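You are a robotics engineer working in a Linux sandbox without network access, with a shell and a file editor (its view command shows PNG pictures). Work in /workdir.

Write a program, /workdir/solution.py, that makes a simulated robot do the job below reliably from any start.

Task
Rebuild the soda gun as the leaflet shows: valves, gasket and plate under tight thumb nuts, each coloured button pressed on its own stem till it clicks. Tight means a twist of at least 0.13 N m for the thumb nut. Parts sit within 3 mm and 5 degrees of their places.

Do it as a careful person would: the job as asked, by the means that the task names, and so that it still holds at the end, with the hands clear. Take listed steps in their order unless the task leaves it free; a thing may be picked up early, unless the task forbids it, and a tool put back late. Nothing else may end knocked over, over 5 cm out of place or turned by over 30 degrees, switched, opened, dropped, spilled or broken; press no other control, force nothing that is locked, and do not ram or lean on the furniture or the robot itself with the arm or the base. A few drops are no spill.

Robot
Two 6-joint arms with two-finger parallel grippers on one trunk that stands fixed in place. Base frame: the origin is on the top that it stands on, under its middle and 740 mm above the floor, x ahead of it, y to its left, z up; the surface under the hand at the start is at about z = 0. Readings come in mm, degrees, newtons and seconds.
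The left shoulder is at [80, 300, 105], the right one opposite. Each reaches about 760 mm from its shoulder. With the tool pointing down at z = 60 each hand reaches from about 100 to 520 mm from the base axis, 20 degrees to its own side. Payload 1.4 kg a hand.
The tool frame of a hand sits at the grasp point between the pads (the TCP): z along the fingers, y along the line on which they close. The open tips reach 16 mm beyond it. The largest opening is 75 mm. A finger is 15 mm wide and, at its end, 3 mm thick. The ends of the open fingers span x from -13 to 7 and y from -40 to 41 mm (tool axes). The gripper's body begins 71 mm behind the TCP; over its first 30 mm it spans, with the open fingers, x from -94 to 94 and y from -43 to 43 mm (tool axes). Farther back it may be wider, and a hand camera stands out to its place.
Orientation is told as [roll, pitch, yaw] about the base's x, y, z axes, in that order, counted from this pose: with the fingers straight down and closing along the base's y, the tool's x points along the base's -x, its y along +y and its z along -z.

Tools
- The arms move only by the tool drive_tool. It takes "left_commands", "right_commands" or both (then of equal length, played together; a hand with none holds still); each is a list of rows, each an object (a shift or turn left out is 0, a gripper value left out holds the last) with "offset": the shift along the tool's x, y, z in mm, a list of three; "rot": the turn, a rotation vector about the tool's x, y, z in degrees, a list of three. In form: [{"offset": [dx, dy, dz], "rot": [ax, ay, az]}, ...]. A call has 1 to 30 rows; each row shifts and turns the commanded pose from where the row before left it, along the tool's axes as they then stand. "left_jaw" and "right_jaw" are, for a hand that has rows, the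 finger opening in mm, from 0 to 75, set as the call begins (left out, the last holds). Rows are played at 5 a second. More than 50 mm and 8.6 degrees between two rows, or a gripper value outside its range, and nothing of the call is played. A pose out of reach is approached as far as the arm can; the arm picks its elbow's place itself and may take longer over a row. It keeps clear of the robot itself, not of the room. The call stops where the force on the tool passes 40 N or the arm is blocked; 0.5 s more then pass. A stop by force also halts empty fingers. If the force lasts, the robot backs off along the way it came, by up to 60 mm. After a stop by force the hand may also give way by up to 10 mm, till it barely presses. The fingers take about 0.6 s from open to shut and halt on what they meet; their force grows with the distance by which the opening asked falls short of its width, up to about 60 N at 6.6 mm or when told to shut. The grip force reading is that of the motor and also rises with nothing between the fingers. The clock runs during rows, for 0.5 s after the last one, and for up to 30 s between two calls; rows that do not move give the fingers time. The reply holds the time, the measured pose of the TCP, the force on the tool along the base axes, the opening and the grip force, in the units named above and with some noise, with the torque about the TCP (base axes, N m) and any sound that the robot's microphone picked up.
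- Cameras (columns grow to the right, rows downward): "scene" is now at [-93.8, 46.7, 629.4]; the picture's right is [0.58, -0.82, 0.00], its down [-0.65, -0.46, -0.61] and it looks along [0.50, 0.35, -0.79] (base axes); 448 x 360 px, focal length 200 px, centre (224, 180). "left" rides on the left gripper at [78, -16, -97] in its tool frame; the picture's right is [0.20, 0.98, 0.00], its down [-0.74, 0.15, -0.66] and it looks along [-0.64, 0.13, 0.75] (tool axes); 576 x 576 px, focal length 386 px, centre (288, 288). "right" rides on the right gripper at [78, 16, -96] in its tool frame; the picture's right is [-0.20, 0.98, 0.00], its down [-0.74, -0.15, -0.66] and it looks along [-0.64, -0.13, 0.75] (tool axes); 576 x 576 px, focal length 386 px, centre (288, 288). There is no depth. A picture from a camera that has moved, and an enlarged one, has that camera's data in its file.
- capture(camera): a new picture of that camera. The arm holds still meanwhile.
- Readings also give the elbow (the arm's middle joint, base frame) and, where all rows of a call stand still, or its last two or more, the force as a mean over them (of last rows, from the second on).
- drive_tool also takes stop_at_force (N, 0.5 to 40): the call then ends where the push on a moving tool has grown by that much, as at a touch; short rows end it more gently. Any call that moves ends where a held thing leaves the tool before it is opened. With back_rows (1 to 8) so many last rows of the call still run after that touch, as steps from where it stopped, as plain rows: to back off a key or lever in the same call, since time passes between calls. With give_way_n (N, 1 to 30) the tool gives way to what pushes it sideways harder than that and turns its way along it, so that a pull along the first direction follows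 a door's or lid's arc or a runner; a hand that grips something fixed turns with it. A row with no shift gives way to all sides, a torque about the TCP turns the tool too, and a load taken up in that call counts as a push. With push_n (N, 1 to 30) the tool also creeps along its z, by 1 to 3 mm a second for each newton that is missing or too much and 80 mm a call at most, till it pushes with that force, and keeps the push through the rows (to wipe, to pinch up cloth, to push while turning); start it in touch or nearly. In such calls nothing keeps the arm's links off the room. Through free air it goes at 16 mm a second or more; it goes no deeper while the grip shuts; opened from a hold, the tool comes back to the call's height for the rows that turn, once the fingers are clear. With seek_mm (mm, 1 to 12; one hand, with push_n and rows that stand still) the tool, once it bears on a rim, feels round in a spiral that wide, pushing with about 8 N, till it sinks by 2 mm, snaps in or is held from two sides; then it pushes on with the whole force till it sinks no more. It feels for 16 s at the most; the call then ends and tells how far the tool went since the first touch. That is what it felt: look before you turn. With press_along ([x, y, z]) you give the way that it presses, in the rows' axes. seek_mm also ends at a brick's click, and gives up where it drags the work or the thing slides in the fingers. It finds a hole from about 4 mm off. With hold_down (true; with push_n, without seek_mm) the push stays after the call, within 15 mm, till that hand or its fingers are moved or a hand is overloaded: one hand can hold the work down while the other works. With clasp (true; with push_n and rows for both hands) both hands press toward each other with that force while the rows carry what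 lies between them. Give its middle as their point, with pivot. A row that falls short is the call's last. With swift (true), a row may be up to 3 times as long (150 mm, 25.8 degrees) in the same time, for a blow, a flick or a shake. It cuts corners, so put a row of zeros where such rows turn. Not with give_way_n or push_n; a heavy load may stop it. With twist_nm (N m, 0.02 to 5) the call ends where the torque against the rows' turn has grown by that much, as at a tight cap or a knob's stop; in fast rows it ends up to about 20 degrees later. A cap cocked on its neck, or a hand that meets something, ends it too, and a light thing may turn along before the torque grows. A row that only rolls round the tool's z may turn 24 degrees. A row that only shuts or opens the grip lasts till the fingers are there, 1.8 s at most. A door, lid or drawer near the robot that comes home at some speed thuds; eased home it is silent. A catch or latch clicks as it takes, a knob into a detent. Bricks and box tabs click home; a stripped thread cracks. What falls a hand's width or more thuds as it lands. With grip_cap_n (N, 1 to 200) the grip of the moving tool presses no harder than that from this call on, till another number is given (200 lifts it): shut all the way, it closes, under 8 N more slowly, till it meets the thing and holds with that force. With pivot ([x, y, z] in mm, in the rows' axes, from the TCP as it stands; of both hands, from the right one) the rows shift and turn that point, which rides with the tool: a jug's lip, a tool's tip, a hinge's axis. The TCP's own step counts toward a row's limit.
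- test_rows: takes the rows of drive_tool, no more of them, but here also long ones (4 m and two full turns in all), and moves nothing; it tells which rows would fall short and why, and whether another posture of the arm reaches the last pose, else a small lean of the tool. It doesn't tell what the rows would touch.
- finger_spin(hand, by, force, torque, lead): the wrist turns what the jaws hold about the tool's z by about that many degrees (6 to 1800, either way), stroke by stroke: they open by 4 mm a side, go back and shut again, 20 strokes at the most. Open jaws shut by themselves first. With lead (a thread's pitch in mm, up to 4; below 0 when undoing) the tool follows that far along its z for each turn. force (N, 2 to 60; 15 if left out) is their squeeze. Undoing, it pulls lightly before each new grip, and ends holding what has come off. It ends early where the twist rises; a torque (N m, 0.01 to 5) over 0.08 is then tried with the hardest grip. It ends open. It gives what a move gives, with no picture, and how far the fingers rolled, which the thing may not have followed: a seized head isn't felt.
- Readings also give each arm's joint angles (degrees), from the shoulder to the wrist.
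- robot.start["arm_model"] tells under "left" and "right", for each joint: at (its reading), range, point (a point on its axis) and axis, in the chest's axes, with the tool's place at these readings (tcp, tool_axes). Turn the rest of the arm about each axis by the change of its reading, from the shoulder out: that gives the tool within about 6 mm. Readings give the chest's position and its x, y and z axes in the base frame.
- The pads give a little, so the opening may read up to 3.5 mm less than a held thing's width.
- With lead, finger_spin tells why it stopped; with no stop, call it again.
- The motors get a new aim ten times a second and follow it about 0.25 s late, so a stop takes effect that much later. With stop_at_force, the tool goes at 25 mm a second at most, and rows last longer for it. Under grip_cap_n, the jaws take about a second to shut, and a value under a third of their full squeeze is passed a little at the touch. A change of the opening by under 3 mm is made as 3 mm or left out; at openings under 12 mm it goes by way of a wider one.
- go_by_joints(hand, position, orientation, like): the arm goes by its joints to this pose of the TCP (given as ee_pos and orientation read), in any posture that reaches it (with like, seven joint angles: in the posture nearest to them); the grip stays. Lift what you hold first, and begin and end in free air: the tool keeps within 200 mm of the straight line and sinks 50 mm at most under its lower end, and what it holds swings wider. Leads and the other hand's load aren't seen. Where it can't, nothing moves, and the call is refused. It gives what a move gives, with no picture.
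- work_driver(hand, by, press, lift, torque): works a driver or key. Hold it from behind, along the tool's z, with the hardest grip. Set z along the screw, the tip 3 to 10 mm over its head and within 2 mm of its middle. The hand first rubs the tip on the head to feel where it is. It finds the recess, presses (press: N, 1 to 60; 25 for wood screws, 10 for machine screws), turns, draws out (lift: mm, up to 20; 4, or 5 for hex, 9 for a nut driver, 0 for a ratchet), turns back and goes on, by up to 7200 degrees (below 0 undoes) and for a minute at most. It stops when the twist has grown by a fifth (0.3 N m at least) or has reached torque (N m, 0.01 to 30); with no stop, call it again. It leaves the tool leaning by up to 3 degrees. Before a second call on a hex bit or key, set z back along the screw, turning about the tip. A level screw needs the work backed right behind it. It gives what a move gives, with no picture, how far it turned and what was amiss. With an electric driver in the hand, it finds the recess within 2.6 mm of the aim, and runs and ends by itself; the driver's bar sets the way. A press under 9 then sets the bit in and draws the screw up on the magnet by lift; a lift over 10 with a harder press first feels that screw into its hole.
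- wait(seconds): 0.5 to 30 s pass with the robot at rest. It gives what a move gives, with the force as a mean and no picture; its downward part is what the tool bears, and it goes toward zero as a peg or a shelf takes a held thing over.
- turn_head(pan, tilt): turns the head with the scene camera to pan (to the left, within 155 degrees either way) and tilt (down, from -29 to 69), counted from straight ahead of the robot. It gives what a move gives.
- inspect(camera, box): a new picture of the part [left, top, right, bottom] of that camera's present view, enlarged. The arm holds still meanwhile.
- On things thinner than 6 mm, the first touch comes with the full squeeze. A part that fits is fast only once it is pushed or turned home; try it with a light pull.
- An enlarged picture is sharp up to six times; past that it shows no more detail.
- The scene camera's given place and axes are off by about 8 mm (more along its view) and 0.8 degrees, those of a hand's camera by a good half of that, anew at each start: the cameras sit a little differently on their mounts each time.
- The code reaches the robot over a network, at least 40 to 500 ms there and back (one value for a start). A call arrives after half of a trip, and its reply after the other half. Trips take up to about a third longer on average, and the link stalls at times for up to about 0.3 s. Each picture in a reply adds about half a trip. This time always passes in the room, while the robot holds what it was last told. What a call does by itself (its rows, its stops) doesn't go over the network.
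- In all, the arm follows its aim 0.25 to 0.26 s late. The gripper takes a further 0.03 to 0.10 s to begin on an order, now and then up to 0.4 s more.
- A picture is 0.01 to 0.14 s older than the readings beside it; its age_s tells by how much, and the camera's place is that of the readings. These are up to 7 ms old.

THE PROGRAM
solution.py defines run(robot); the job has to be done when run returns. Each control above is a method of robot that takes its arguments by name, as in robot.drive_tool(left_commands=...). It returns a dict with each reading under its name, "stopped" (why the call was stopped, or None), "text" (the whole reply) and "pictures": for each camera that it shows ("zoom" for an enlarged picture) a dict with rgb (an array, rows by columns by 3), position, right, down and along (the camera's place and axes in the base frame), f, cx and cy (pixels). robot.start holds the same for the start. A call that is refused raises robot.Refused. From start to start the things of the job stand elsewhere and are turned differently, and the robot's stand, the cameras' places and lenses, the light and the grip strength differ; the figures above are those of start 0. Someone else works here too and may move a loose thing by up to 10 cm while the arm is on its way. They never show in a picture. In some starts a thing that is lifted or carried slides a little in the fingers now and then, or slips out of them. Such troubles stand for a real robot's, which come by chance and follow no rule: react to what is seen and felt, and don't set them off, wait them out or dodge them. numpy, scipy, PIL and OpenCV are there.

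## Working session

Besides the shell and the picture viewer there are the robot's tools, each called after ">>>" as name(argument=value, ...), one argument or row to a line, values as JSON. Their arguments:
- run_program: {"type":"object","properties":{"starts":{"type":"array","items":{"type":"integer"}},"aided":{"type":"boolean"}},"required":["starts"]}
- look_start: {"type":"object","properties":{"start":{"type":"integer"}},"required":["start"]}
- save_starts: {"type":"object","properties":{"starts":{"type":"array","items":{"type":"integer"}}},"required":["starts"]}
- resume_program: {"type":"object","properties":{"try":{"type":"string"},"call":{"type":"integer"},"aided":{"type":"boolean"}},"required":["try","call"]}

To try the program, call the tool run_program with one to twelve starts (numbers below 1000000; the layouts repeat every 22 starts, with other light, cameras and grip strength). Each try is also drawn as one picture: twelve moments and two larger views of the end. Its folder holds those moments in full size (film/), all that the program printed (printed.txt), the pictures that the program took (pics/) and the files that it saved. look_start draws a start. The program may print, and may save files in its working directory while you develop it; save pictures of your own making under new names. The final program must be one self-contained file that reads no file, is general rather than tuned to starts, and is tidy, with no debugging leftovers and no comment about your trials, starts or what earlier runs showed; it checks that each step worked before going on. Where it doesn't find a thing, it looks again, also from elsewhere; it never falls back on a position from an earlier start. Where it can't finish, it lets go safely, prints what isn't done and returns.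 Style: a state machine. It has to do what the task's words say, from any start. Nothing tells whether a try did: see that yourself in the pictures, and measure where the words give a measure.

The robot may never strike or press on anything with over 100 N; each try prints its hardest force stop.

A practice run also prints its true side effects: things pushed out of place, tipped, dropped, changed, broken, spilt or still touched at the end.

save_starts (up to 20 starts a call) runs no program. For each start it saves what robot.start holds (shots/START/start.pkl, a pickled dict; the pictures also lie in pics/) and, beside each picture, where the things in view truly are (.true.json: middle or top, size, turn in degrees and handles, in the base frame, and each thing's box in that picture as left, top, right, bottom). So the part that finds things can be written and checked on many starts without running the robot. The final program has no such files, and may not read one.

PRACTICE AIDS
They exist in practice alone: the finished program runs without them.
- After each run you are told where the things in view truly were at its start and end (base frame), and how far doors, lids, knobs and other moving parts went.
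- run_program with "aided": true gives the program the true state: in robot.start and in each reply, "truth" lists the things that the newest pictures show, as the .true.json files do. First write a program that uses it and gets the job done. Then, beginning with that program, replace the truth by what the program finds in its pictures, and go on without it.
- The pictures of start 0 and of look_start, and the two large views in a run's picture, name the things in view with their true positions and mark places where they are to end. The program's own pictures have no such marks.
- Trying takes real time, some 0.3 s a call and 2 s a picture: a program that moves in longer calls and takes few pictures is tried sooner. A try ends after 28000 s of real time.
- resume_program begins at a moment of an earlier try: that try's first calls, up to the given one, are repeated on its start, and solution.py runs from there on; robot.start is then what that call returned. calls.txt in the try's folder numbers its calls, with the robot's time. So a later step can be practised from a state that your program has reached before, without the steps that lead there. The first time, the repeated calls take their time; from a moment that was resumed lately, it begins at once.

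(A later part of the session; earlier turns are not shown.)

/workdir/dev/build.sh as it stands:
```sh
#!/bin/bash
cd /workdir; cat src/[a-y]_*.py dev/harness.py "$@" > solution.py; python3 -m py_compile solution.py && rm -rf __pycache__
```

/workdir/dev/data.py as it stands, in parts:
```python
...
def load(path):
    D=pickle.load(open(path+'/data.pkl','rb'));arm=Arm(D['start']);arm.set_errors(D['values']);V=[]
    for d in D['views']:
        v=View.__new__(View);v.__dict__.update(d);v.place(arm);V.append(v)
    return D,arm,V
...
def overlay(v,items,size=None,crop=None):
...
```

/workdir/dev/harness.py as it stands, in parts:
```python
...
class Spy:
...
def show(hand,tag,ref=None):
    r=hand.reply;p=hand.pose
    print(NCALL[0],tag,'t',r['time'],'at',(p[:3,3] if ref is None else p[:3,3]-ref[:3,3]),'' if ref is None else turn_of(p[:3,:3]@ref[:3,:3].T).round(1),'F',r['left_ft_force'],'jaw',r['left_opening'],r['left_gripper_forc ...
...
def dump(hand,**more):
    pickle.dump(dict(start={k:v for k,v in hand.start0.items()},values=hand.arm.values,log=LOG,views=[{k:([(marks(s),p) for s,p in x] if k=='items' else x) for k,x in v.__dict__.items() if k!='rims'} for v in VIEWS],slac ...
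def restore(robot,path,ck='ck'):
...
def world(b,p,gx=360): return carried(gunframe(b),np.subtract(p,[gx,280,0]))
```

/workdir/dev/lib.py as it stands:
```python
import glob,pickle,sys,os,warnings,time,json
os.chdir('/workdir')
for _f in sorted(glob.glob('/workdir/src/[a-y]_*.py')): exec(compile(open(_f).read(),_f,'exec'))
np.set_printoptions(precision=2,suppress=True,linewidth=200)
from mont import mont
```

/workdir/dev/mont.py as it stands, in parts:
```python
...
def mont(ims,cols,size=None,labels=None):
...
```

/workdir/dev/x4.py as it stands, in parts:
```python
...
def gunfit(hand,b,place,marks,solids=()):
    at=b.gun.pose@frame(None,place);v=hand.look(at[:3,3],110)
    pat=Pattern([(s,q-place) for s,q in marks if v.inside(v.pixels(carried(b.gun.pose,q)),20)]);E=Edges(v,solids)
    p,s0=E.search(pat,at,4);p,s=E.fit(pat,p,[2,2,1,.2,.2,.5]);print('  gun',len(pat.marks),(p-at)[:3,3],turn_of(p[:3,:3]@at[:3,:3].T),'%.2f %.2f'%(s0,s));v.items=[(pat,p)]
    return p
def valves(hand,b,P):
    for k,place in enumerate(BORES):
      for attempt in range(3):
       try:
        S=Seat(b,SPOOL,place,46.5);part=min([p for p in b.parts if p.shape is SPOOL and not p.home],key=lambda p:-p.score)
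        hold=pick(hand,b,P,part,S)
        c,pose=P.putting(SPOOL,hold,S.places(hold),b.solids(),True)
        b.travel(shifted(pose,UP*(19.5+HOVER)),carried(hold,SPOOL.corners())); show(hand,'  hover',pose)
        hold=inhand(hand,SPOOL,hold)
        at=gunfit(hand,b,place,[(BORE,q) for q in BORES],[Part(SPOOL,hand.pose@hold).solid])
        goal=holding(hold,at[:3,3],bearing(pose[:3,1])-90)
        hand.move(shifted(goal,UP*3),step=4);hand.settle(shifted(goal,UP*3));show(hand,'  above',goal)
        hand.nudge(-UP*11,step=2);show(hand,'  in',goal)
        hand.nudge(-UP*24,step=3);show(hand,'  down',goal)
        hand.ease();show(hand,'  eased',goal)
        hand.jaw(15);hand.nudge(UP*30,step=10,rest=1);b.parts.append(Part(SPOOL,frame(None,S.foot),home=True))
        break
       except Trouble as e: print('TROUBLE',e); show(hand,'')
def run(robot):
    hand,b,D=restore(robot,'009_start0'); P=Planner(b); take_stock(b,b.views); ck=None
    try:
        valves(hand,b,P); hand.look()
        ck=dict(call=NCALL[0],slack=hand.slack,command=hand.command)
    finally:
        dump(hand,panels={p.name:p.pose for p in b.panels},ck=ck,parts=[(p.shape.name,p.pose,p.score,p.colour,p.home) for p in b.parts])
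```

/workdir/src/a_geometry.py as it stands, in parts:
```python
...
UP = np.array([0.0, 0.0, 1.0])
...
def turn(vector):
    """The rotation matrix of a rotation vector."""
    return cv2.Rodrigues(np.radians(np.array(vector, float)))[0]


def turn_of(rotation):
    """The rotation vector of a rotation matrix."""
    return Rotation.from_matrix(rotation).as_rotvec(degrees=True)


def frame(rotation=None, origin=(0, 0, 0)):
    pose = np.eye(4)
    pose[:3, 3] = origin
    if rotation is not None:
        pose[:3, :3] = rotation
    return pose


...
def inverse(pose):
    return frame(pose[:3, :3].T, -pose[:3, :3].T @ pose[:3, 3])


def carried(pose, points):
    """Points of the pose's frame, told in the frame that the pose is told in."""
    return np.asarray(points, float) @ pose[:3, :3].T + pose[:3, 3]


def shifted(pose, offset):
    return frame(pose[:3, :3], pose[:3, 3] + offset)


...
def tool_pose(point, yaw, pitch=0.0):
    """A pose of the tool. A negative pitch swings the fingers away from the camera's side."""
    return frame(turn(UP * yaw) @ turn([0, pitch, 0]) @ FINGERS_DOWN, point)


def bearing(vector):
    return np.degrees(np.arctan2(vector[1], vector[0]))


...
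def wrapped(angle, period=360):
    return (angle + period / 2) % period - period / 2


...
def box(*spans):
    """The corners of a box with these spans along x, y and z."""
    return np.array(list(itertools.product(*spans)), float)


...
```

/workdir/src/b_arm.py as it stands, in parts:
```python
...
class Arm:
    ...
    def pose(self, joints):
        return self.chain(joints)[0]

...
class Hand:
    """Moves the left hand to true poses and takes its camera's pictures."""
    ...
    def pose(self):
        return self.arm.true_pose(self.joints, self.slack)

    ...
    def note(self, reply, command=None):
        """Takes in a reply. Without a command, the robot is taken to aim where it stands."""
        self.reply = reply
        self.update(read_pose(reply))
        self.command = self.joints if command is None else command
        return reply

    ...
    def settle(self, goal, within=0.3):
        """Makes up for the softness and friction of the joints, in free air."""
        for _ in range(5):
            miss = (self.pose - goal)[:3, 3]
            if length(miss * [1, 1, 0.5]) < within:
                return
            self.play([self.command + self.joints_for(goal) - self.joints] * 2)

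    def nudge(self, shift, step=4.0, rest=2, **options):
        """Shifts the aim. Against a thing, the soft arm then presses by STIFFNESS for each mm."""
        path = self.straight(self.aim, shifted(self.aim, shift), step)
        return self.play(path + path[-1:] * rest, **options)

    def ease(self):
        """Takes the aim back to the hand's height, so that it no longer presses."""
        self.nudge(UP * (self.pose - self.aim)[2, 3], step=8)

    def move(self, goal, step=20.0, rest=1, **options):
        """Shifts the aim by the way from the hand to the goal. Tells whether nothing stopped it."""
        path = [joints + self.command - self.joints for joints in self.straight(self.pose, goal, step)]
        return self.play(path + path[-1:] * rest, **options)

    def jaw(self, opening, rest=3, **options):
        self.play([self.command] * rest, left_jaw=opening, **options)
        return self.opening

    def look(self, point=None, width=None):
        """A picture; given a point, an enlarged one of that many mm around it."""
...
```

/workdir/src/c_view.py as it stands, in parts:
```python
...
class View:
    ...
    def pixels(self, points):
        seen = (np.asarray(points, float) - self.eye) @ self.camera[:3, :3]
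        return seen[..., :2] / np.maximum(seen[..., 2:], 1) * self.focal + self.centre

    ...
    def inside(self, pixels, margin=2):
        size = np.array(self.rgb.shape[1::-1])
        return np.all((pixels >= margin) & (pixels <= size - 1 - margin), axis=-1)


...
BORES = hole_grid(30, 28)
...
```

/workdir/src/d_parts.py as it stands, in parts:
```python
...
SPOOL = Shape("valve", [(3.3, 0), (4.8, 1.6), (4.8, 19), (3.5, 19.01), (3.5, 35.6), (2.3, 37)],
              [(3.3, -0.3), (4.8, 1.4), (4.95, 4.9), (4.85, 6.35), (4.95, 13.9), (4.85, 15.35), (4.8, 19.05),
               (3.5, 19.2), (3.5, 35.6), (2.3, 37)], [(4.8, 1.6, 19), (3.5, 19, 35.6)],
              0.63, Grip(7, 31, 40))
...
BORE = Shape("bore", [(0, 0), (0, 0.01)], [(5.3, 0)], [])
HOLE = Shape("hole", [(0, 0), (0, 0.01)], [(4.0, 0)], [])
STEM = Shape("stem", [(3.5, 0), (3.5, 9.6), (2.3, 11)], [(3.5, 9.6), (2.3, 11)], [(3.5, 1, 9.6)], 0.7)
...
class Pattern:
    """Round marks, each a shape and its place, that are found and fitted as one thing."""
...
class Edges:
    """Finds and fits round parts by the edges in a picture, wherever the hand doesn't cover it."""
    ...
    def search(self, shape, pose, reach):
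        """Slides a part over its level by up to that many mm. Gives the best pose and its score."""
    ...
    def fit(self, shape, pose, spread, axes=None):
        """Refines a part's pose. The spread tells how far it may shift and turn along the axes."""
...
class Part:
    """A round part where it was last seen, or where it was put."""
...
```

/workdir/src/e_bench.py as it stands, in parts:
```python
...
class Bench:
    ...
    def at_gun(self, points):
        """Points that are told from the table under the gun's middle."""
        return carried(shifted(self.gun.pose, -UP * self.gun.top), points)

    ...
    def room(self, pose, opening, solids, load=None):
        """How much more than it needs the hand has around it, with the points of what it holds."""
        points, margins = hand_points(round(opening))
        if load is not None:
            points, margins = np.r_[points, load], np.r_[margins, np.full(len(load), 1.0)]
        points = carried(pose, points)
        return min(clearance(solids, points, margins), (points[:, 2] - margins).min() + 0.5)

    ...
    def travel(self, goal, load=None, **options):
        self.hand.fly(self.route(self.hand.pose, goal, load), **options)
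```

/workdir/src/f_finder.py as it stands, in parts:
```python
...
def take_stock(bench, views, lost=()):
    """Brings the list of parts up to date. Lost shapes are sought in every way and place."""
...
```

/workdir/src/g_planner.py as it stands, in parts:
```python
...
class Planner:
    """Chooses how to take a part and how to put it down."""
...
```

>>> resume_program(
  try="009_start0",
  call=44,
)

```text
start 0: the program crashed; ended at 372 s after 194 calls; force stops 0; side effects: none; picture: runs/017_start0/film.png
truly, at the start (base frame, mm): valve spool middle [417.0, 306.0, 19.0], turned 62.0 degrees; valve spool middle [502.0, 554.0, 19.0], turned 111.0 degrees; valve spool middle [485.0, 513.0, 19.0], turned -64.0 degrees; gun gasket middle [475.0, 329.0, 13.0], turned -89.0 degrees; button plate middle [458.0, 100.0, 14.0], turned -87.0 degrees; thumb nut middle [218.0, 182.0, 10.0], turned 172.0 degrees; bar torch middle [398.0, -389.0, 54.0], turned -30.0 degrees; snuffer lid middle [475.0, -245.0, 35.0], turned -90.0 degrees; serving slate middle [360.0, -225.0, 9.0], turned -90.0 degrees; gasket rest middle [475.0, 329.0, 6.0], turned -89.0 degrees; brass chimney middle [255.0, -255.0, 14.0], turned -90.0 degrees; valve holder middle [370.0, 495.0, 9.0], turned -90.0 degrees; rim seal middle [255.0, -155.0, 6.0], turned -90.0 degrees; soda gun leaflet middle [632.0, 274.0, 133.0], turned -90.0 degrees; smoke top middle [475.0, -105.0, 18.0], turned -90.0 degrees; plate rest middle [458.0, 100.0, 6.0], turned -87.0 degrees
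truly, at the end (base frame, mm): valve spool middle [375.0, 294.0, 65.0], turned 140.0 degrees; valve spool middle [375.0, 322.0, 65.0], turned 65.0 degrees; valve spool middle [166.0, 494.0, 19.0], turned -31.0 degrees; valve spool middle [375.0, 238.0, 65.0], turned 141.0 degrees; valve spool middle [345.0, 266.0, 65.0], turned -18.0 degrees; valve spool middle [345.0, 322.0, 65.0], turned 86.0 degrees; valve spool middle [345.0, 294.0, 65.0], turned -91.0 degrees; valve spool middle [375.0, 266.0, 65.0], turned 48.0 degrees; gun gasket middle [475.0, 329.0, 13.0], turned -89.0 degrees; button plate middle [458.0, 100.0, 14.0], turned -87.0 degrees; thumb nut middle [233.0, 289.0, 10.0], turned 61.0 degrees; thumb nut middle [218.0, 182.0, 10.0], turned 172.0 degrees; yellow button middle [295.0, 259.0, 7.0], turned 81.0 degrees; white button middle [271.0, 359.0, 7.0], turned -64.0 degrees; orange button middle [471.0, 570.0, 7.0], turned -172.0 degrees; purple button middle [271.0, 214.0, 7.0], turned 10.0 degrees
5.8 35.8 
183   eased t 286.7 at [ -0.09   0.08 -19.84] [ 0.2 -0.8  0.1] F [-2.0, -0.6, 0.1] jaw 5.8 36.1 
grasp valve [487.8  515.77  18.5 ] 26.775327531721477 -16 0 0
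  seen valve [ 0.17 -0.07 -0.02] 1.39
195   at t 304.8 at [ 0.09  0.51 -0.  ] [ 0.1 -0.  -0.1] F [0.4, 1.6, 0.8] jaw 18.6 0.0 
197   up t 309.2 at [-0.14 -0.13 45.65] [-0.1 -0.1  0. ] F [-1.3, -1.5, -0.2] jaw 5.5 40.2 
199   hover t 313.8 at [-0.57 -0.31 32.45] [-0.1  0.1  0.2] F [1.3, 0.2, -0.2] jaw 5.5 40.1 
  held [ 0.34 -0.31 -0.74] lean 15.8 -> 17.4 1.05 1.11
  gun 6 [ 0.29 -0.14 -0.39] [ 0.02 -0.05 -0.18] 1.03 1.03
207   above t 322.3 at [0.01 0.23 3.24] [ 0.1 -0.3 -0.1] F [1.1, -1.1, 0.2] jaw 5.5 39.8 
208   in t 324.7 at [ 0.59  0.22 -6.82] [ 0.1 -0.6 -0. ] F [-0.1, -0.6, -0.2] jaw 5.5 39.4 
209   down t 327.6 at [  0.22   0.45 -20.39] [ 0.  -1.3 -0.1] F [-0.9, 0.0, 9.4] jaw 5.5 39.4 
210   eased t 329.2 at [  0.16   0.67 -20.04] [ 0.  -1.3 -0.1] F [-3.3, -0.6, -0.6] jaw 5.5 40.3 
grasp valve [144.67 224.25  18.5 ] 3.2225106913226114 0 0 0
  seen valve [ 1.06  0.51 -0.01] 1.40
221   at t 344.9 at [-0.53  0.2  -0.39] [-0.1 -0.1 -0.2] F [0.7, -0.2, 0.5] jaw 18.6 0.0 
223   up t 349.2 at [-0.34 -0.18 43.58] [-0.  -0.1  0. ] F [0.5, 0.6, -0.6] jaw 5.8 36.7 
225   hover t 353.0 at [ 1.79 -4.71 32.72] [-0.1 -0.2 -0. ] F [0.3, -0.6, -0.3] jaw 5.8 36.5 
  held [ 0.13 -0.42 -0.67] lean -0.2 -> 0.0 0.88 0.88
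  gun 7 [ 0.11 -0.19  0.07] [ 0.08 -0.41  0.07] 0.98 0.98
233   above t 361.6 at [ 0.23 -0.18  3.8 ] [ 0.1 -0.1  0. ] F [-0.9, -0.1, -0.3] jaw 5.8 36.4 
234   in t 364.0 at [-0.07 -0.18 -5.99] [ 0.1 -0.1  0.1] F [1.1, 0.5, 0.3] jaw 5.8 36.1 
235   down t 366.8 at [  0.29  -0.78 -20.38] [ 0.  -0.6  0.1] F [4.5, 0.3, 8.6] jaw 5.8 36.8 
236   eased t 368.4 at [  0.13  -0.72 -20.01] [ 0.  -0.6  0.1] F [1.5, -0.4, 2.2] jaw 5.8 36.2 
Traceback (most recent call last):
  File "solution.py", line 1481, in run
    valves(hand,b,P); hand.look()
    ~~~~~~^^^^^^^^^^
  File "solution.py", line 1464, in valves
    S=Seat(b,SPOOL,place,46.5);part=min([p for p in b.parts if p.shape is SPOOL and not p.home],key=lambda p:-p.score)
                                    ~~~^^^^^^^^^^^^^^^^^^^^^^^^^^^^^^^^^^^^^^^^^^^^^^^^^^^^^^^^^^^^^^^^^^^^^^^^^^^^^^^
ValueError: min() iterable argument is empty
```

```bash
cd /workdir; grep -E "grasp|seen|held|gun|hover|down|TROUBLE" runs/017_start0/printed.txt | cut -c1-170 | head -50
cat > dev/v.py <<'E'
from data import *
SH={s.name:s for s in globals().values() if isinstance(s,Shape)}
p=sys.argv[1];D,arm,V=load('runs/'+p);cols=int(sys.argv[2]);size=int(sys.argv[3]);ks=eval(sys.argv[4])
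def sh(s): return SH[s] if isinstance(s,str) else Pattern([(SH[a],q) for a,q in s])
if len(sys.argv)>5: W=[v for v in V if v.call in ks]
else: W=[V[k] for k in ks if k<len(V)]
cv2.imwrite('out/a.png',mont([overlay(v,[(sh(s),q) for s,q in getattr(v,'items',[])]) for v in W],cols,size,[v.call for v in W]))
E
OMP_NUM_THREADS=1 python3 dev/v.py 017_start0 3 480 'range(-6,0)'
```

```text
grasp valve [420.05 307.97  18.5 ] 1.2841276400976158 0 0 0
  seen valve [ 0.19  0.67 -0.03] 1.36
62   hover t 101.2 at [ 1.07 -0.54 32.86] [-0.2  0.3 -0.3] F [1.5, -0.7, 0.8] jaw 5.8 36.6 
  held [ 0.53 -0.44 -0.56] lean -0.2 -> 0.4 0.95 0.97
  gun 4 [0.22 0.29 0.29] [-0.01  0.01  0.07] 1.24 1.24
72   down t 114.9 at [  0.14  -0.01 -20.15] [ 0.1 -1.1 -0. ] F [2.8, 0.2, 6.7] jaw 5.8 36.4 
grasp valve [199.11 497.85  18.5 ] 54.902113455433835 0 0 0
  seen valve [ 0.57  0.39 -0.01] 1.34
91   hover t 145.2 at [ 0.78  0.6  33.46] [-0.   0.1  0.2] F [1.2, 0.7, 0.0] jaw 5.8 36.1 
  held [ 0.03 -0.39 -0.49] lean -0.1 -> 0.4 0.91 0.91
  gun 6 [0.17 0.15 0.22] [ 0.08 -0.15 -0.01] 1.19 1.19
101   down t 159.0 at [ -0.22  -0.35 -20.25] [ 0.  -1.1 -0. ] F [2.1, -0.4, 5.8] jaw 5.8 36.1 
grasp valve [242.18 533.32  18.5 ] 52.02837918025792 0 0 0
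  seen valve [ 0.6   1.09 -0.01] 1.39
117   hover t 186.0 at [ 0.92  0.91 32.18] [-0.1  0.2  0.3] F [1.3, -0.3, 0.6] jaw 5.8 36.3 
  held [ 0.1  -0.38 -0.6 ] lean 0.1 -> 0.8 0.92 0.90
  gun 6 [-0.06  0.05 -0.02] [ 0.05 -0.15 -0.05] 1.19 1.19
127   down t 199.7 at [  0.45  -0.13 -20.24] [-0.  -0.4  0. ] F [3.6, 0.0, 7.8] jaw 5.8 36.0 
grasp valve [413.65 590.45  18.5 ] 39.40570799230551 -8 0 0
  seen valve [ 1.55 -0.26  0.  ] 1.36
146   hover t 229.1 at [ 1.67 -0.51 30.95] [-0.2  0.3  0.3] F [5.3, -0.7, 2.4] jaw 5.5 39.8 
  held [-0.96 -0.26 -0.23] lean 8.0 -> 8.6 0.90 0.92
  gun 4 [0.3  0.2  0.42] [ 0.07 -0.18  0.03] 1.17 1.17
151   down t 236.8 at [  0.67  -0.62 -21.41] [-0.3 -0.8 -0.1] F [3.9, 0.3, 7.2] jaw 5.5 39.6 
grasp valve [504.61 556.83  18.5 ] 30.023104370326063 -16 0 0
  seen valve [ 0.62 -0.81  0.02] 1.35
173   hover t 272.5 at [ 0.77 -0.43 31.58] [-0.2  0.2  0.3] F [1.0, 0.7, 0.1] jaw 5.8 35.8 
  held [ 0.8  -0.42 -0.81] lean 16.1 -> 17.1 1.31 1.27
  gun 4 [0.23 0.01 0.23] [ 0.01 -0.18 -0.04] 1.11 1.09
182   down t 285.0 at [ -0.01   0.09 -20.19] [ 0.2 -0.8  0.1] F [0.7, 0.5, 7.7] jaw 5.8 35.8 
grasp valve [487.8  515.77  18.5 ] 26.775327531721477 -16 0 0
  seen valve [ 0.17 -0.07 -0.02] 1.39
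199   hover t 313.8 at [-0.57 -0.31 32.45] [-0.1  0.1  0.2] F [1.3, 0.2, -0.2] jaw 5.5 40.1 
  held [ 0.34 -0.31 -0.74] lean 15.8 -> 17.4 1.05 1.11
  gun 6 [ 0.29 -0.14 -0.39] [ 0.02 -0.05 -0.18] 1.03 1.03
209   down t 327.6 at [  0.22   0.45 -20.39] [ 0.  -1.3 -0.1] F [-0.9, 0.0, 9.4] jaw 5.5 39.4 
grasp valve [144.67 224.25  18.5 ] 3.2225106913226114 0 0 0
  seen valve [ 1.06  0.51 -0.01] 1.40
225   hover t 353.0 at [ 1.79 -4.71 32.72] [-0.1 -0.2 -0. ] F [0.3, -0.6, -0.3] jaw 5.8 36.5 
  held [ 0.13 -0.42 -0.67] lean -0.2 -> 0.0 0.88 0.88
  gun 7 [ 0.11 -0.19  0.07] [ 0.08 -0.41  0.07] 0.98 0.98
235   down t 366.8 at [  0.29  -0.78 -20.38] [ 0.  -0.6  0.1] F [4.5, 0.3, 8.6] jaw 5.8 36.8 
```

View /workdir/out/a.png

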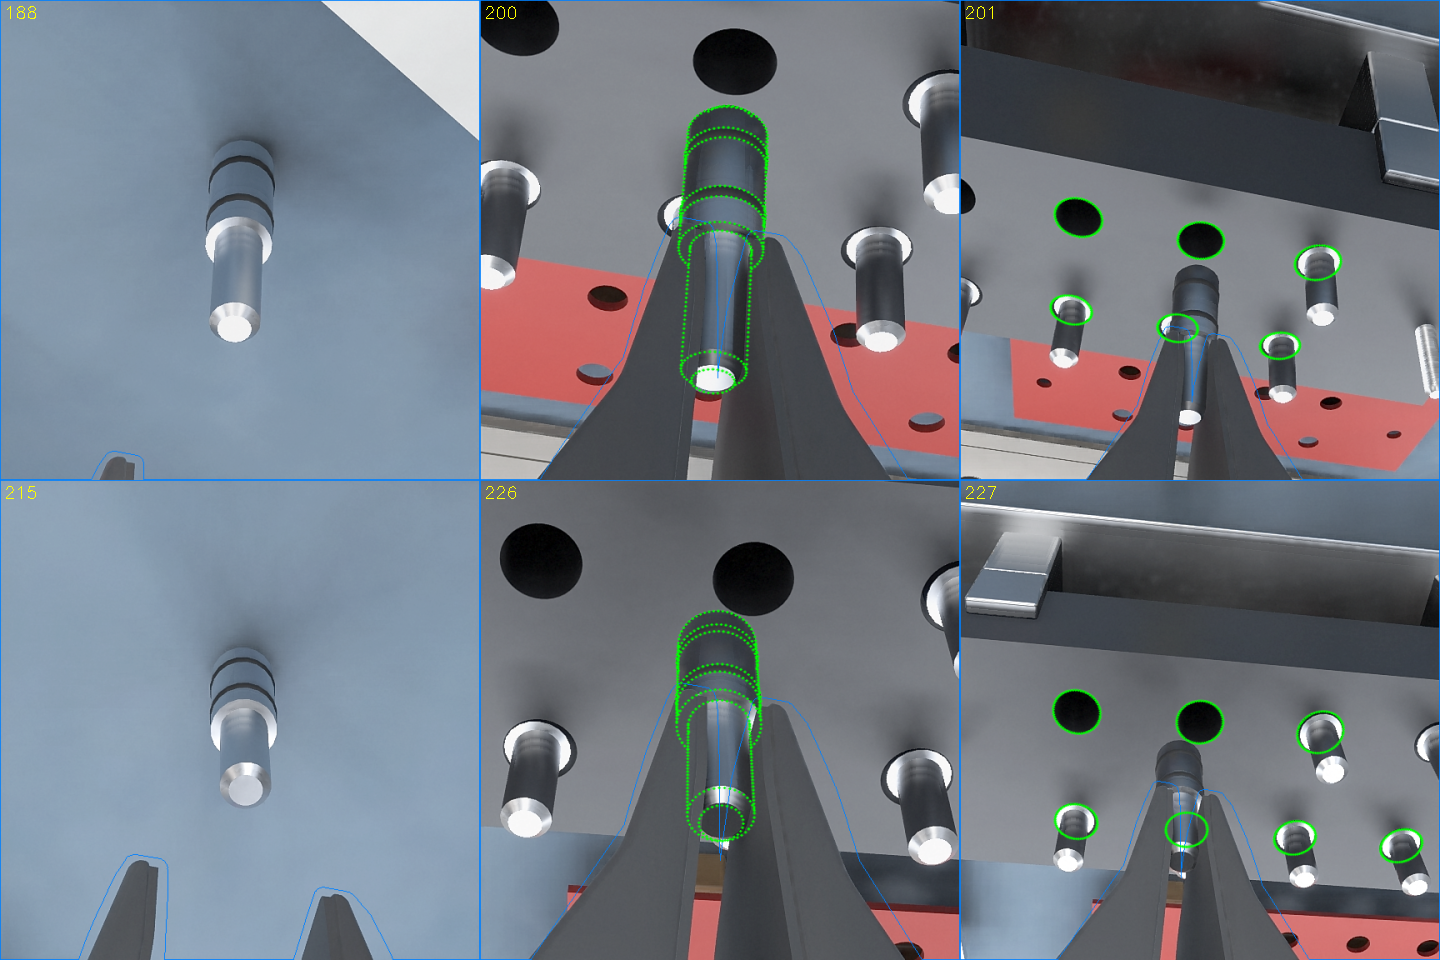

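```bash
cd /workdir; cat >> dev/harness.py <<'E'
class _P(pickle.Pickler):
    def persistent_id(s,o):
        if isinstance(o,Spy): return 'robot'
        if isinstance(o,Shape) and any(o is x for x in globals().values()): return 'g:'+[k for k,x in globals().items() if x is o][0]
        if isinstance(o,type) and globals().get(o.__name__) is o and o.__module__==Hand.__module__: return 'g:'+o.__name__
class _U(pickle.Unpickler):
    def persistent_load(s,k): return s.robot if k=='robot' else globals()[k[2:]]
def save(obj,hand):
    r=hand.reply;hand.reply={k:v for k,v in r.items() if k!='pictures'};s0=hand.__dict__.pop('start0',None)
    with open('ck%d.pkl'%NCALL[0],'wb') as f: _P(f).dump(obj)
    hand.reply=r;hand.start0=s0
def resume(robot,path,call):
    u=_U(open('/workdir/runs/%s/ck%d.pkl'%(path,call),'rb'));u.robot=Spy(robot);u.robot.start=pickle.load(open('/workdir/runs/'+path+'/data.pkl','rb'))['start'];NCALL[0]=call
    return u.load(),u.robot.start
E
python3 - <<'E'
s=open('/workdir/dev/x4.py').read()
s=s[:s.index('def run(')]
open('/workdir/dev/x4.py','w').write(s)
E
tail -3 runs/017_start0/calls.txt
cat > dev/x5.py <<'E'
def coverfit(hand,pose,spread,axes=None,reach=4):
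    v=hand.look(carried(pose,[0,0,0]),150);E=Edges(v)
    pat=Pattern([(HOLE,q) for q in BORES if v.inside(v.pixels(carried(pose,q)),15)])
    p,s0=E.search(pat,pose,reach);p,s=E.fit(pat,p,spread,axes);print('  cover',len(pat.marks),(p-pose)[:3,3],turn_of(p[:3,:3]@pose[:3,:3].T),'%.2f %.2f'%(s0,s));v.items=[(pat,p)]
    return p,v
def sheet(hand,b,panel,thick,level,force,tips):
    G=b.gun.pose;spin=90 if panel.pose[1,3]>G[1,3] else -90
    yaw=wrapped(bearing(G[:3,0]),180)+spin
    place=tool_pose(G[:3,3]+UP*(16+level-66),yaw)
    b.travel(shifted(place,UP*30),left_jaw=70);hand.settle(shifted(place,UP*30),.6)
    at=gunfit(hand,b,np.zeros(3),[(BORE,q) for q in BORES]+[(STEM,q+UP*6.5) for q in BORES] if level==66 else [(STEM,q+UP*6.5) for q in BORES]);hand.look()
    def grasp(p): return tool_pose(p[:3,3]+UP*(16-thick-tips),wrapped(bearing(p[:3,0]),180)+spin)
    g=grasp(panel.pose);b.travel(shifted(g,UP*30));print('room',b.room(g,70,[s for s in b.fixtures+b.ledges]+[p.solid for p in b.parts]))
    p,_=coverfit(hand,panel.pose,[3,3,.3,.1,.1,2]);g=grasp(p);hand.look()
    hand.move(shifted(g,UP*8),step=8);hand.settle(shifted(g,UP*8),.6);hand.move(g,step=3);hand.settle(g,.4);show(hand,'at',g)
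    hand.jaw(0,rest=10,grip_cap_n=force);show(hand,'shut',g);hold=inverse(hand.pose)@p;hand.look(carried(hand.pose,[0,28,12]),30)
    hand.nudge(UP*30,step=4);show(hand,'up',g)
    q,v=coverfit(hand,hand.pose@hold,[1,1,1,1,3,1],hand.pose[:3,:3]);hold=inverse(v.tool)@q
    panel.pose=None
    b.travel(shifted(place,UP*26),carried(hold,box(np.linspace(-28,28,4),np.linspace(-89,89,10),[-thick])));show(hand,'hover',place)
    q,v=coverfit(hand,hand.pose@hold,[1,1,1,1,3,1],hand.pose[:3,:3]);hold=inverse(v.tool)@q;hand.look()
    seat=shifted(at,UP*(level-66+thick))
    if seat[:3,0]@q[:3,0]<0: seat=seat@frame(turn(UP*180))
    goal=seat@inverse(hold);print('goal',(goal-place)[:3,3],turn_of(goal[:3,:3]@place[:3,:3].T))
    top=86-level+3
    hand.move(shifted(goal,UP*top),step=4);hand.settle(shifted(goal,UP*top));show(hand,'above',goal);hand.look(G[:3,3]+UP*20,110)
    for d in (5,4,4,4,3,3,3):
        hand.nudge(-UP*d,step=1.5);show(hand,'down',goal)
    coverfit(hand,hand.pose@hold,[1,1,1,1,3,1],hand.pose[:3,:3])
    hand.ease();hand.jaw(70);show(hand,'open',goal);hand.nudge(UP*30,step=10)
    coverfit(hand,seat,[1,1,3,1,3,1]);hand.look()
def run(robot):
    hand,b,D=restore(robot,'009_start0'); P=Planner(b); take_stock(b,b.views); del b.views
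    D2=pickle.load(open('/workdir/runs/017_start0/data.pkl','rb'));NCALL[0]=D2['log'][-1][0];hand.note(D2['log'][-1][3],D2['command']);hand.slack=D2['slack']
    b.parts=[p for p in b.parts if p.shape is not SPOOL]+[Part(SPOOL,frame(None,b.at_gun(q+UP*46.5)),home=True) for q in BORES[:7]]+[Part(SPOOL,frame(None,world(b,[166,494,0])))]
    try:
        valves(hand,b,P,BORES[7:]); save((hand,b),hand)
        sheet(hand,b,b.gasket,2.5,66,8,2.0); save((hand,b),hand)
        sheet(hand,b,b.plate,4,68.5,20,2.0); save((hand,b),hand)
    finally:
        dump(hand,panels={p.name:p.pose for p in b.panels})
E
sed -i 's/def valves(hand,b,P):/def valves(hand,b,P,bores=BORES):/; s/enumerate(BORES)/enumerate(bores)/' dev/x4.py; dev/build.sh dev/x4.py dev/x5.py
```

```text
236 368.4 s drive_tool
237 370.0 s drive_tool
238 371.6 s drive_tool
```

>>> resume_program(
  try="017_start0",
  call=238,
)

```text
start 0: the program ran to its end; ended at 545 s after 111 calls; force stops 0; side effects: none; picture: runs/018_start0/film.png
truly, at the start (base frame, mm): valve spool middle [417.0, 306.0, 19.0], turned 62.0 degrees; valve spool middle [502.0, 554.0, 19.0], turned 111.0 degrees; valve spool middle [485.0, 513.0, 19.0], turned -64.0 degrees; gun gasket middle [475.0, 329.0, 13.0], turned -89.0 degrees; button plate middle [458.0, 100.0, 14.0], turned -87.0 degrees; thumb nut middle [218.0, 182.0, 10.0], turned 172.0 degrees; bar torch middle [398.0, -389.0, 54.0], turned -30.0 degrees; snuffer lid middle [475.0, -245.0, 35.0], turned -90.0 degrees; serving slate middle [360.0, -225.0, 9.0], turned -90.0 degrees; gasket rest middle [475.0, 329.0, 6.0], turned -89.0 degrees; brass chimney middle [255.0, -255.0, 14.0], turned -90.0 degrees; valve holder middle [370.0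, 495.0, 9.0], turned -90.0 degrees; rim seal middle [255.0, -155.0, 6.0], turned -90.0 degrees; soda gun leaflet middle [632.0, 274.0, 133.0], turned -90.0 degrees; smoke top middle [475.0, -105.0, 18.0], turned -90.0 degrees; plate rest middle [458.0, 100.0, 6.0], turned -87.0 degrees
truly, at the end (base frame, mm): valve spool middle [375.0, 294.0, 65.0], turned 140.0 degrees; valve spool middle [375.0, 322.0, 65.0], turned 65.0 degrees; valve spool middle [345.0, 238.0, 65.0], turned -104.0 degrees; valve spool middle [375.0, 238.0, 65.0], turned 141.0 degrees; valve spool middle [345.0, 266.0, 65.0], turned -18.0 degrees; valve spool middle [345.0, 322.0, 65.0], turned 86.0 degrees; valve spool middle [345.0, 294.0, 65.0], turned -91.0 degrees; valve spool middle [375.0, 266.0, 65.0], turned 48.0 degrees; gun gasket middle [359.0, 280.0, 67.0], turned -90.0 degrees; button plate middle [360.0, 279.0, 71.0], turned -90.0 degrees; thumb nut middle [233.0, 289.0, 10.0], turned 61.0 degrees; thumb nut middle [218.0, 182.0, 10.0], turned 172.0 degrees; brown button middle [182.0, 113.0, 7.0], turned 54.0 degrees; yellow button middle [295.0, 259.0, 7.0], turned 81.0 degrees; red button middle [332.0, 21.0, 7.0], turned 100.0 degrees; purple button middle [271.0, 214.0, 7.0], turned 10.0 degrees
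 [ 0.07 -0.26 22.83] [ 0.  -0.1 -0.1] F [3.0, 0.1, 0.5] jaw 56.6 7.5 
300 down t 470.3 at [-0.55 -0.28 18.92] [ 0.  -0.  -0.1] F [1.5, -0.1, 0.9] jaw 56.6 8.0 
301 down t 472.1 at [-0.21 -0.26 15.82] [ 0.  -0.2 -0.1] F [1.0, -1.3, -0.3] jaw 56.6 7.2 
302 down t 473.9 at [-0.14  0.09 11.73] [ 0.  -0.3 -0.1] F [1.7, -0.7, -0.2] jaw 56.6 8.0 
303 down t 475.9 at [-0.26  0.07  8.45] [ 0.  -0.3 -0.1] F [-0.1, -0.5, 0.5] jaw 56.6 7.5 
304 down t 477.5 at [-0.1   0.05  5.46] [ 0.  -0.4 -0.1] F [0.2, 0.2, -0.3] jaw 56.6 7.8 
305 down t 479.1 at [-0.18  0.05  3.47] [ 0.  -0.4 -0. ] F [0.2, -0.6, 0.7] jaw 56.6 7.2 
306 down t 480.7 at [0.26 0.09 0.72] [ 0.  -0.4 -0.1] F [0.7, 0.2, 0.8] jaw 56.6 7.3 
  cover 8 [-0.75 -0.18  0.2 ] [-1.24  1.12  0.32] 0.57 0.60
309 open t 484.1 at [-0.43  0.04  1.5 ] [ 0.  -0.3 -0.1] F [0.3, -0.3, -1.4] jaw 69.5 0.1 
  cover 8 [-1.19 -0.09 -0.66] [-0.01  1.24  0.29] 0.62 0.61
  gun 8 [ 0.58  0.17 -0.61] [-1.04  0.52 -0.3 ] 0.83 1.00
room 10.042309401710343
  cover 8 [-0.52  0.45  0.26] [-0.06  0.02 -0.12] 1.15 1.07
322 at t 506.0 at [ 0.04  0.14 -0.21] [0.2 0.1 0.1] F [-0.7, 0.3, -0.7] jaw 69.5 0.1 
323 shut t 509.8 at [ 0.22 -0.56 -1.1 ] [-0.1 -0.1  0. ] F [1.7, -0.2, 0.9] jaw 56.8 18.7 
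325 up t 513.0 at [-1.6   0.18 24.41] [0.2 0.5 0. ] F [-0.7, 1.0, -2.1] jaw 56.8 19.3 
  cover 8 [ 0.07 -0.76  0.56] [ 0.45 -0.34  0.18] 0.93 0.66
327 hover t 517.6 at [-0.6  -1.6  23.64] [-0.1  0.3  0.2] F [1.9, -0.7, -0.1] jaw 56.8 19.0 
  cover 8 [-0.73  1.49  1.59] [ 0.54 -0.69 -0.05] 0.94 0.89
goal [ 1.46 -1.01 -5.57] [-2.23  1.43 -0.38]
335 above t 526.1 at [-0.32  0.32 18.23] [0.1 0.4 0.1] F [0.0, 0.2, -1.2] jaw 56.8 19.4 
337 down t 528.5 at [ 0.13  0.11 16.74] [-0.   0.1  0.1] F [1.4, 0.2, -1.0] jaw 56.8 19.0 
338 down t 530.3 at [ 0.12  0.15 12.25] [-0.1 -0.1  0.1] F [0.3, 0.8, -0.3] jaw 56.8 18.6 
339 down t 532.1 at [-0.43  0.25  8.76] [-0.1  0.   0.1] F [0.3, -0.2, -1.2] jaw 56.8 18.8 
340 down t 533.9 at [-0.48  0.3   5.26] [-0.1 -0.1  0.1] F [0.5, 0.6, -0.4] jaw 56.8 18.2 
341 down t 535.5 at [0.22 0.46 3.89] [-0.1 -0.3  0. ] F [0.3, -0.9, -0.1] jaw 56.8 19.0 
342 down t 537.1 at [0.35 0.45 2.78] [-0.1 -0.4  0.1] F [1.9, -1.2, 2.9] jaw 56.8 18.8 
343 down t 538.7 at [0.16 0.55 2.8 ] [-0.2 -0.8  0.1] F [1.9, -1.4, 3.3] jaw 56.8 18.5 
  cover 8 [ 0.4  -0.82 -1.14] [ 0.91 -0.18  0.17] 0.24 0.33
346 open t 541.9 at [0.37 0.5  3.39] [-0.2 -0.7  0.1] F [-1.0, 0.3, 0.1] jaw 69.7 0.1 
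  cover 8 [-0.12 -0.4   0.43] [ 0.92 -0.36  0.2 ] 0.40 0.38
```

```bash
cd /workdir; grep -vE "down t" runs/018_start0/printed.txt | cut -c1-170 | sed -n 10,28p; OMP_NUM_THREADS=1 python3 dev/v.py 018_start0 4 450 'range(3,15)'; cp out/a.png out/b.png;  OMP_NUM_THREADS=1 python3 dev/v.py 018_start0 4 450 'range(15,27)'
```

```text
260   eased t 413.4 at [ -0.3   -0.28 -19.86] [-0.1 -0.2 -0.1] F [-1.1, -0.2, -0.5] jaw 5.5 36.0 
  gun 16 [ 0.5  -1.01  0.95] [ 0.04 -0.13  0.02] 0.73 0.85
room 10.042309401710341
  cover 8 [ 0.47 -0.84  0.02] [-0.03 -0.    0.  ] 1.20 1.19
285 at t 448.5 at [ 0.94 -0.13  1.24] [ 0.1 -0.3 -0.1] F [-0.1, 0.1, 0.1] jaw 69.7 0.1 
286 shut t 452.2 at [ 0.32 -0.35  1.42] [ 0.2 -0.3  0.1] F [0.1, -1.0, -0.1] jaw 56.6 7.8 
288 up t 455.5 at [ 0.87 -1.15 28.38] [ 0.2 -0.2  0. ] F [-0.4, -0.1, -0.7] jaw 56.6 7.0 
  cover 8 [ 0.35 -0.18 -0.15] [-0.99  0.04  0.41] 1.16 1.17
290 hover t 459.6 at [-1.78  2.5  23.22] [ 0.1  0.6 -0.3] F [1.1, 0.7, 0.3] jaw 56.6 7.6 
  cover 8 [-0.47 -0.17  0.04] [-0.04 -0.14 -0.09] 1.16 1.16
goal [-0.05 -1.43  0.93] [ 1.32 -0.07 -0.11]
298 above t 467.9 at [ 0.07 -0.26 22.83] [ 0.  -0.1 -0.1] F [3.0, 0.1, 0.5] jaw 56.6 7.5 
  cover 8 [-0.75 -0.18  0.2 ] [-1.24  1.12  0.32] 0.57 0.60
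309 open t 484.1 at [-0.43  0.04  1.5 ] [ 0.  -0.3 -0.1] F [0.3, -0.3, -1.4] jaw 69.5 0.1 
  cover 8 [-1.19 -0.09 -0.66] [-0.01  1.24  0.29] 0.62 0.61
  gun 8 [ 0.58  0.17 -0.61] [-1.04  0.52 -0.3 ] 0.83 1.00
room 10.042309401710343
  cover 8 [-0.52  0.45  0.26] [-0.06  0.02 -0.12] 1.15 1.07
322 at t 506.0 at [ 0.04  0.14 -0.21] [0.2 0.1 0.1] F [-0.7, 0.3, -0.7] jaw 69.5 0.1 
```

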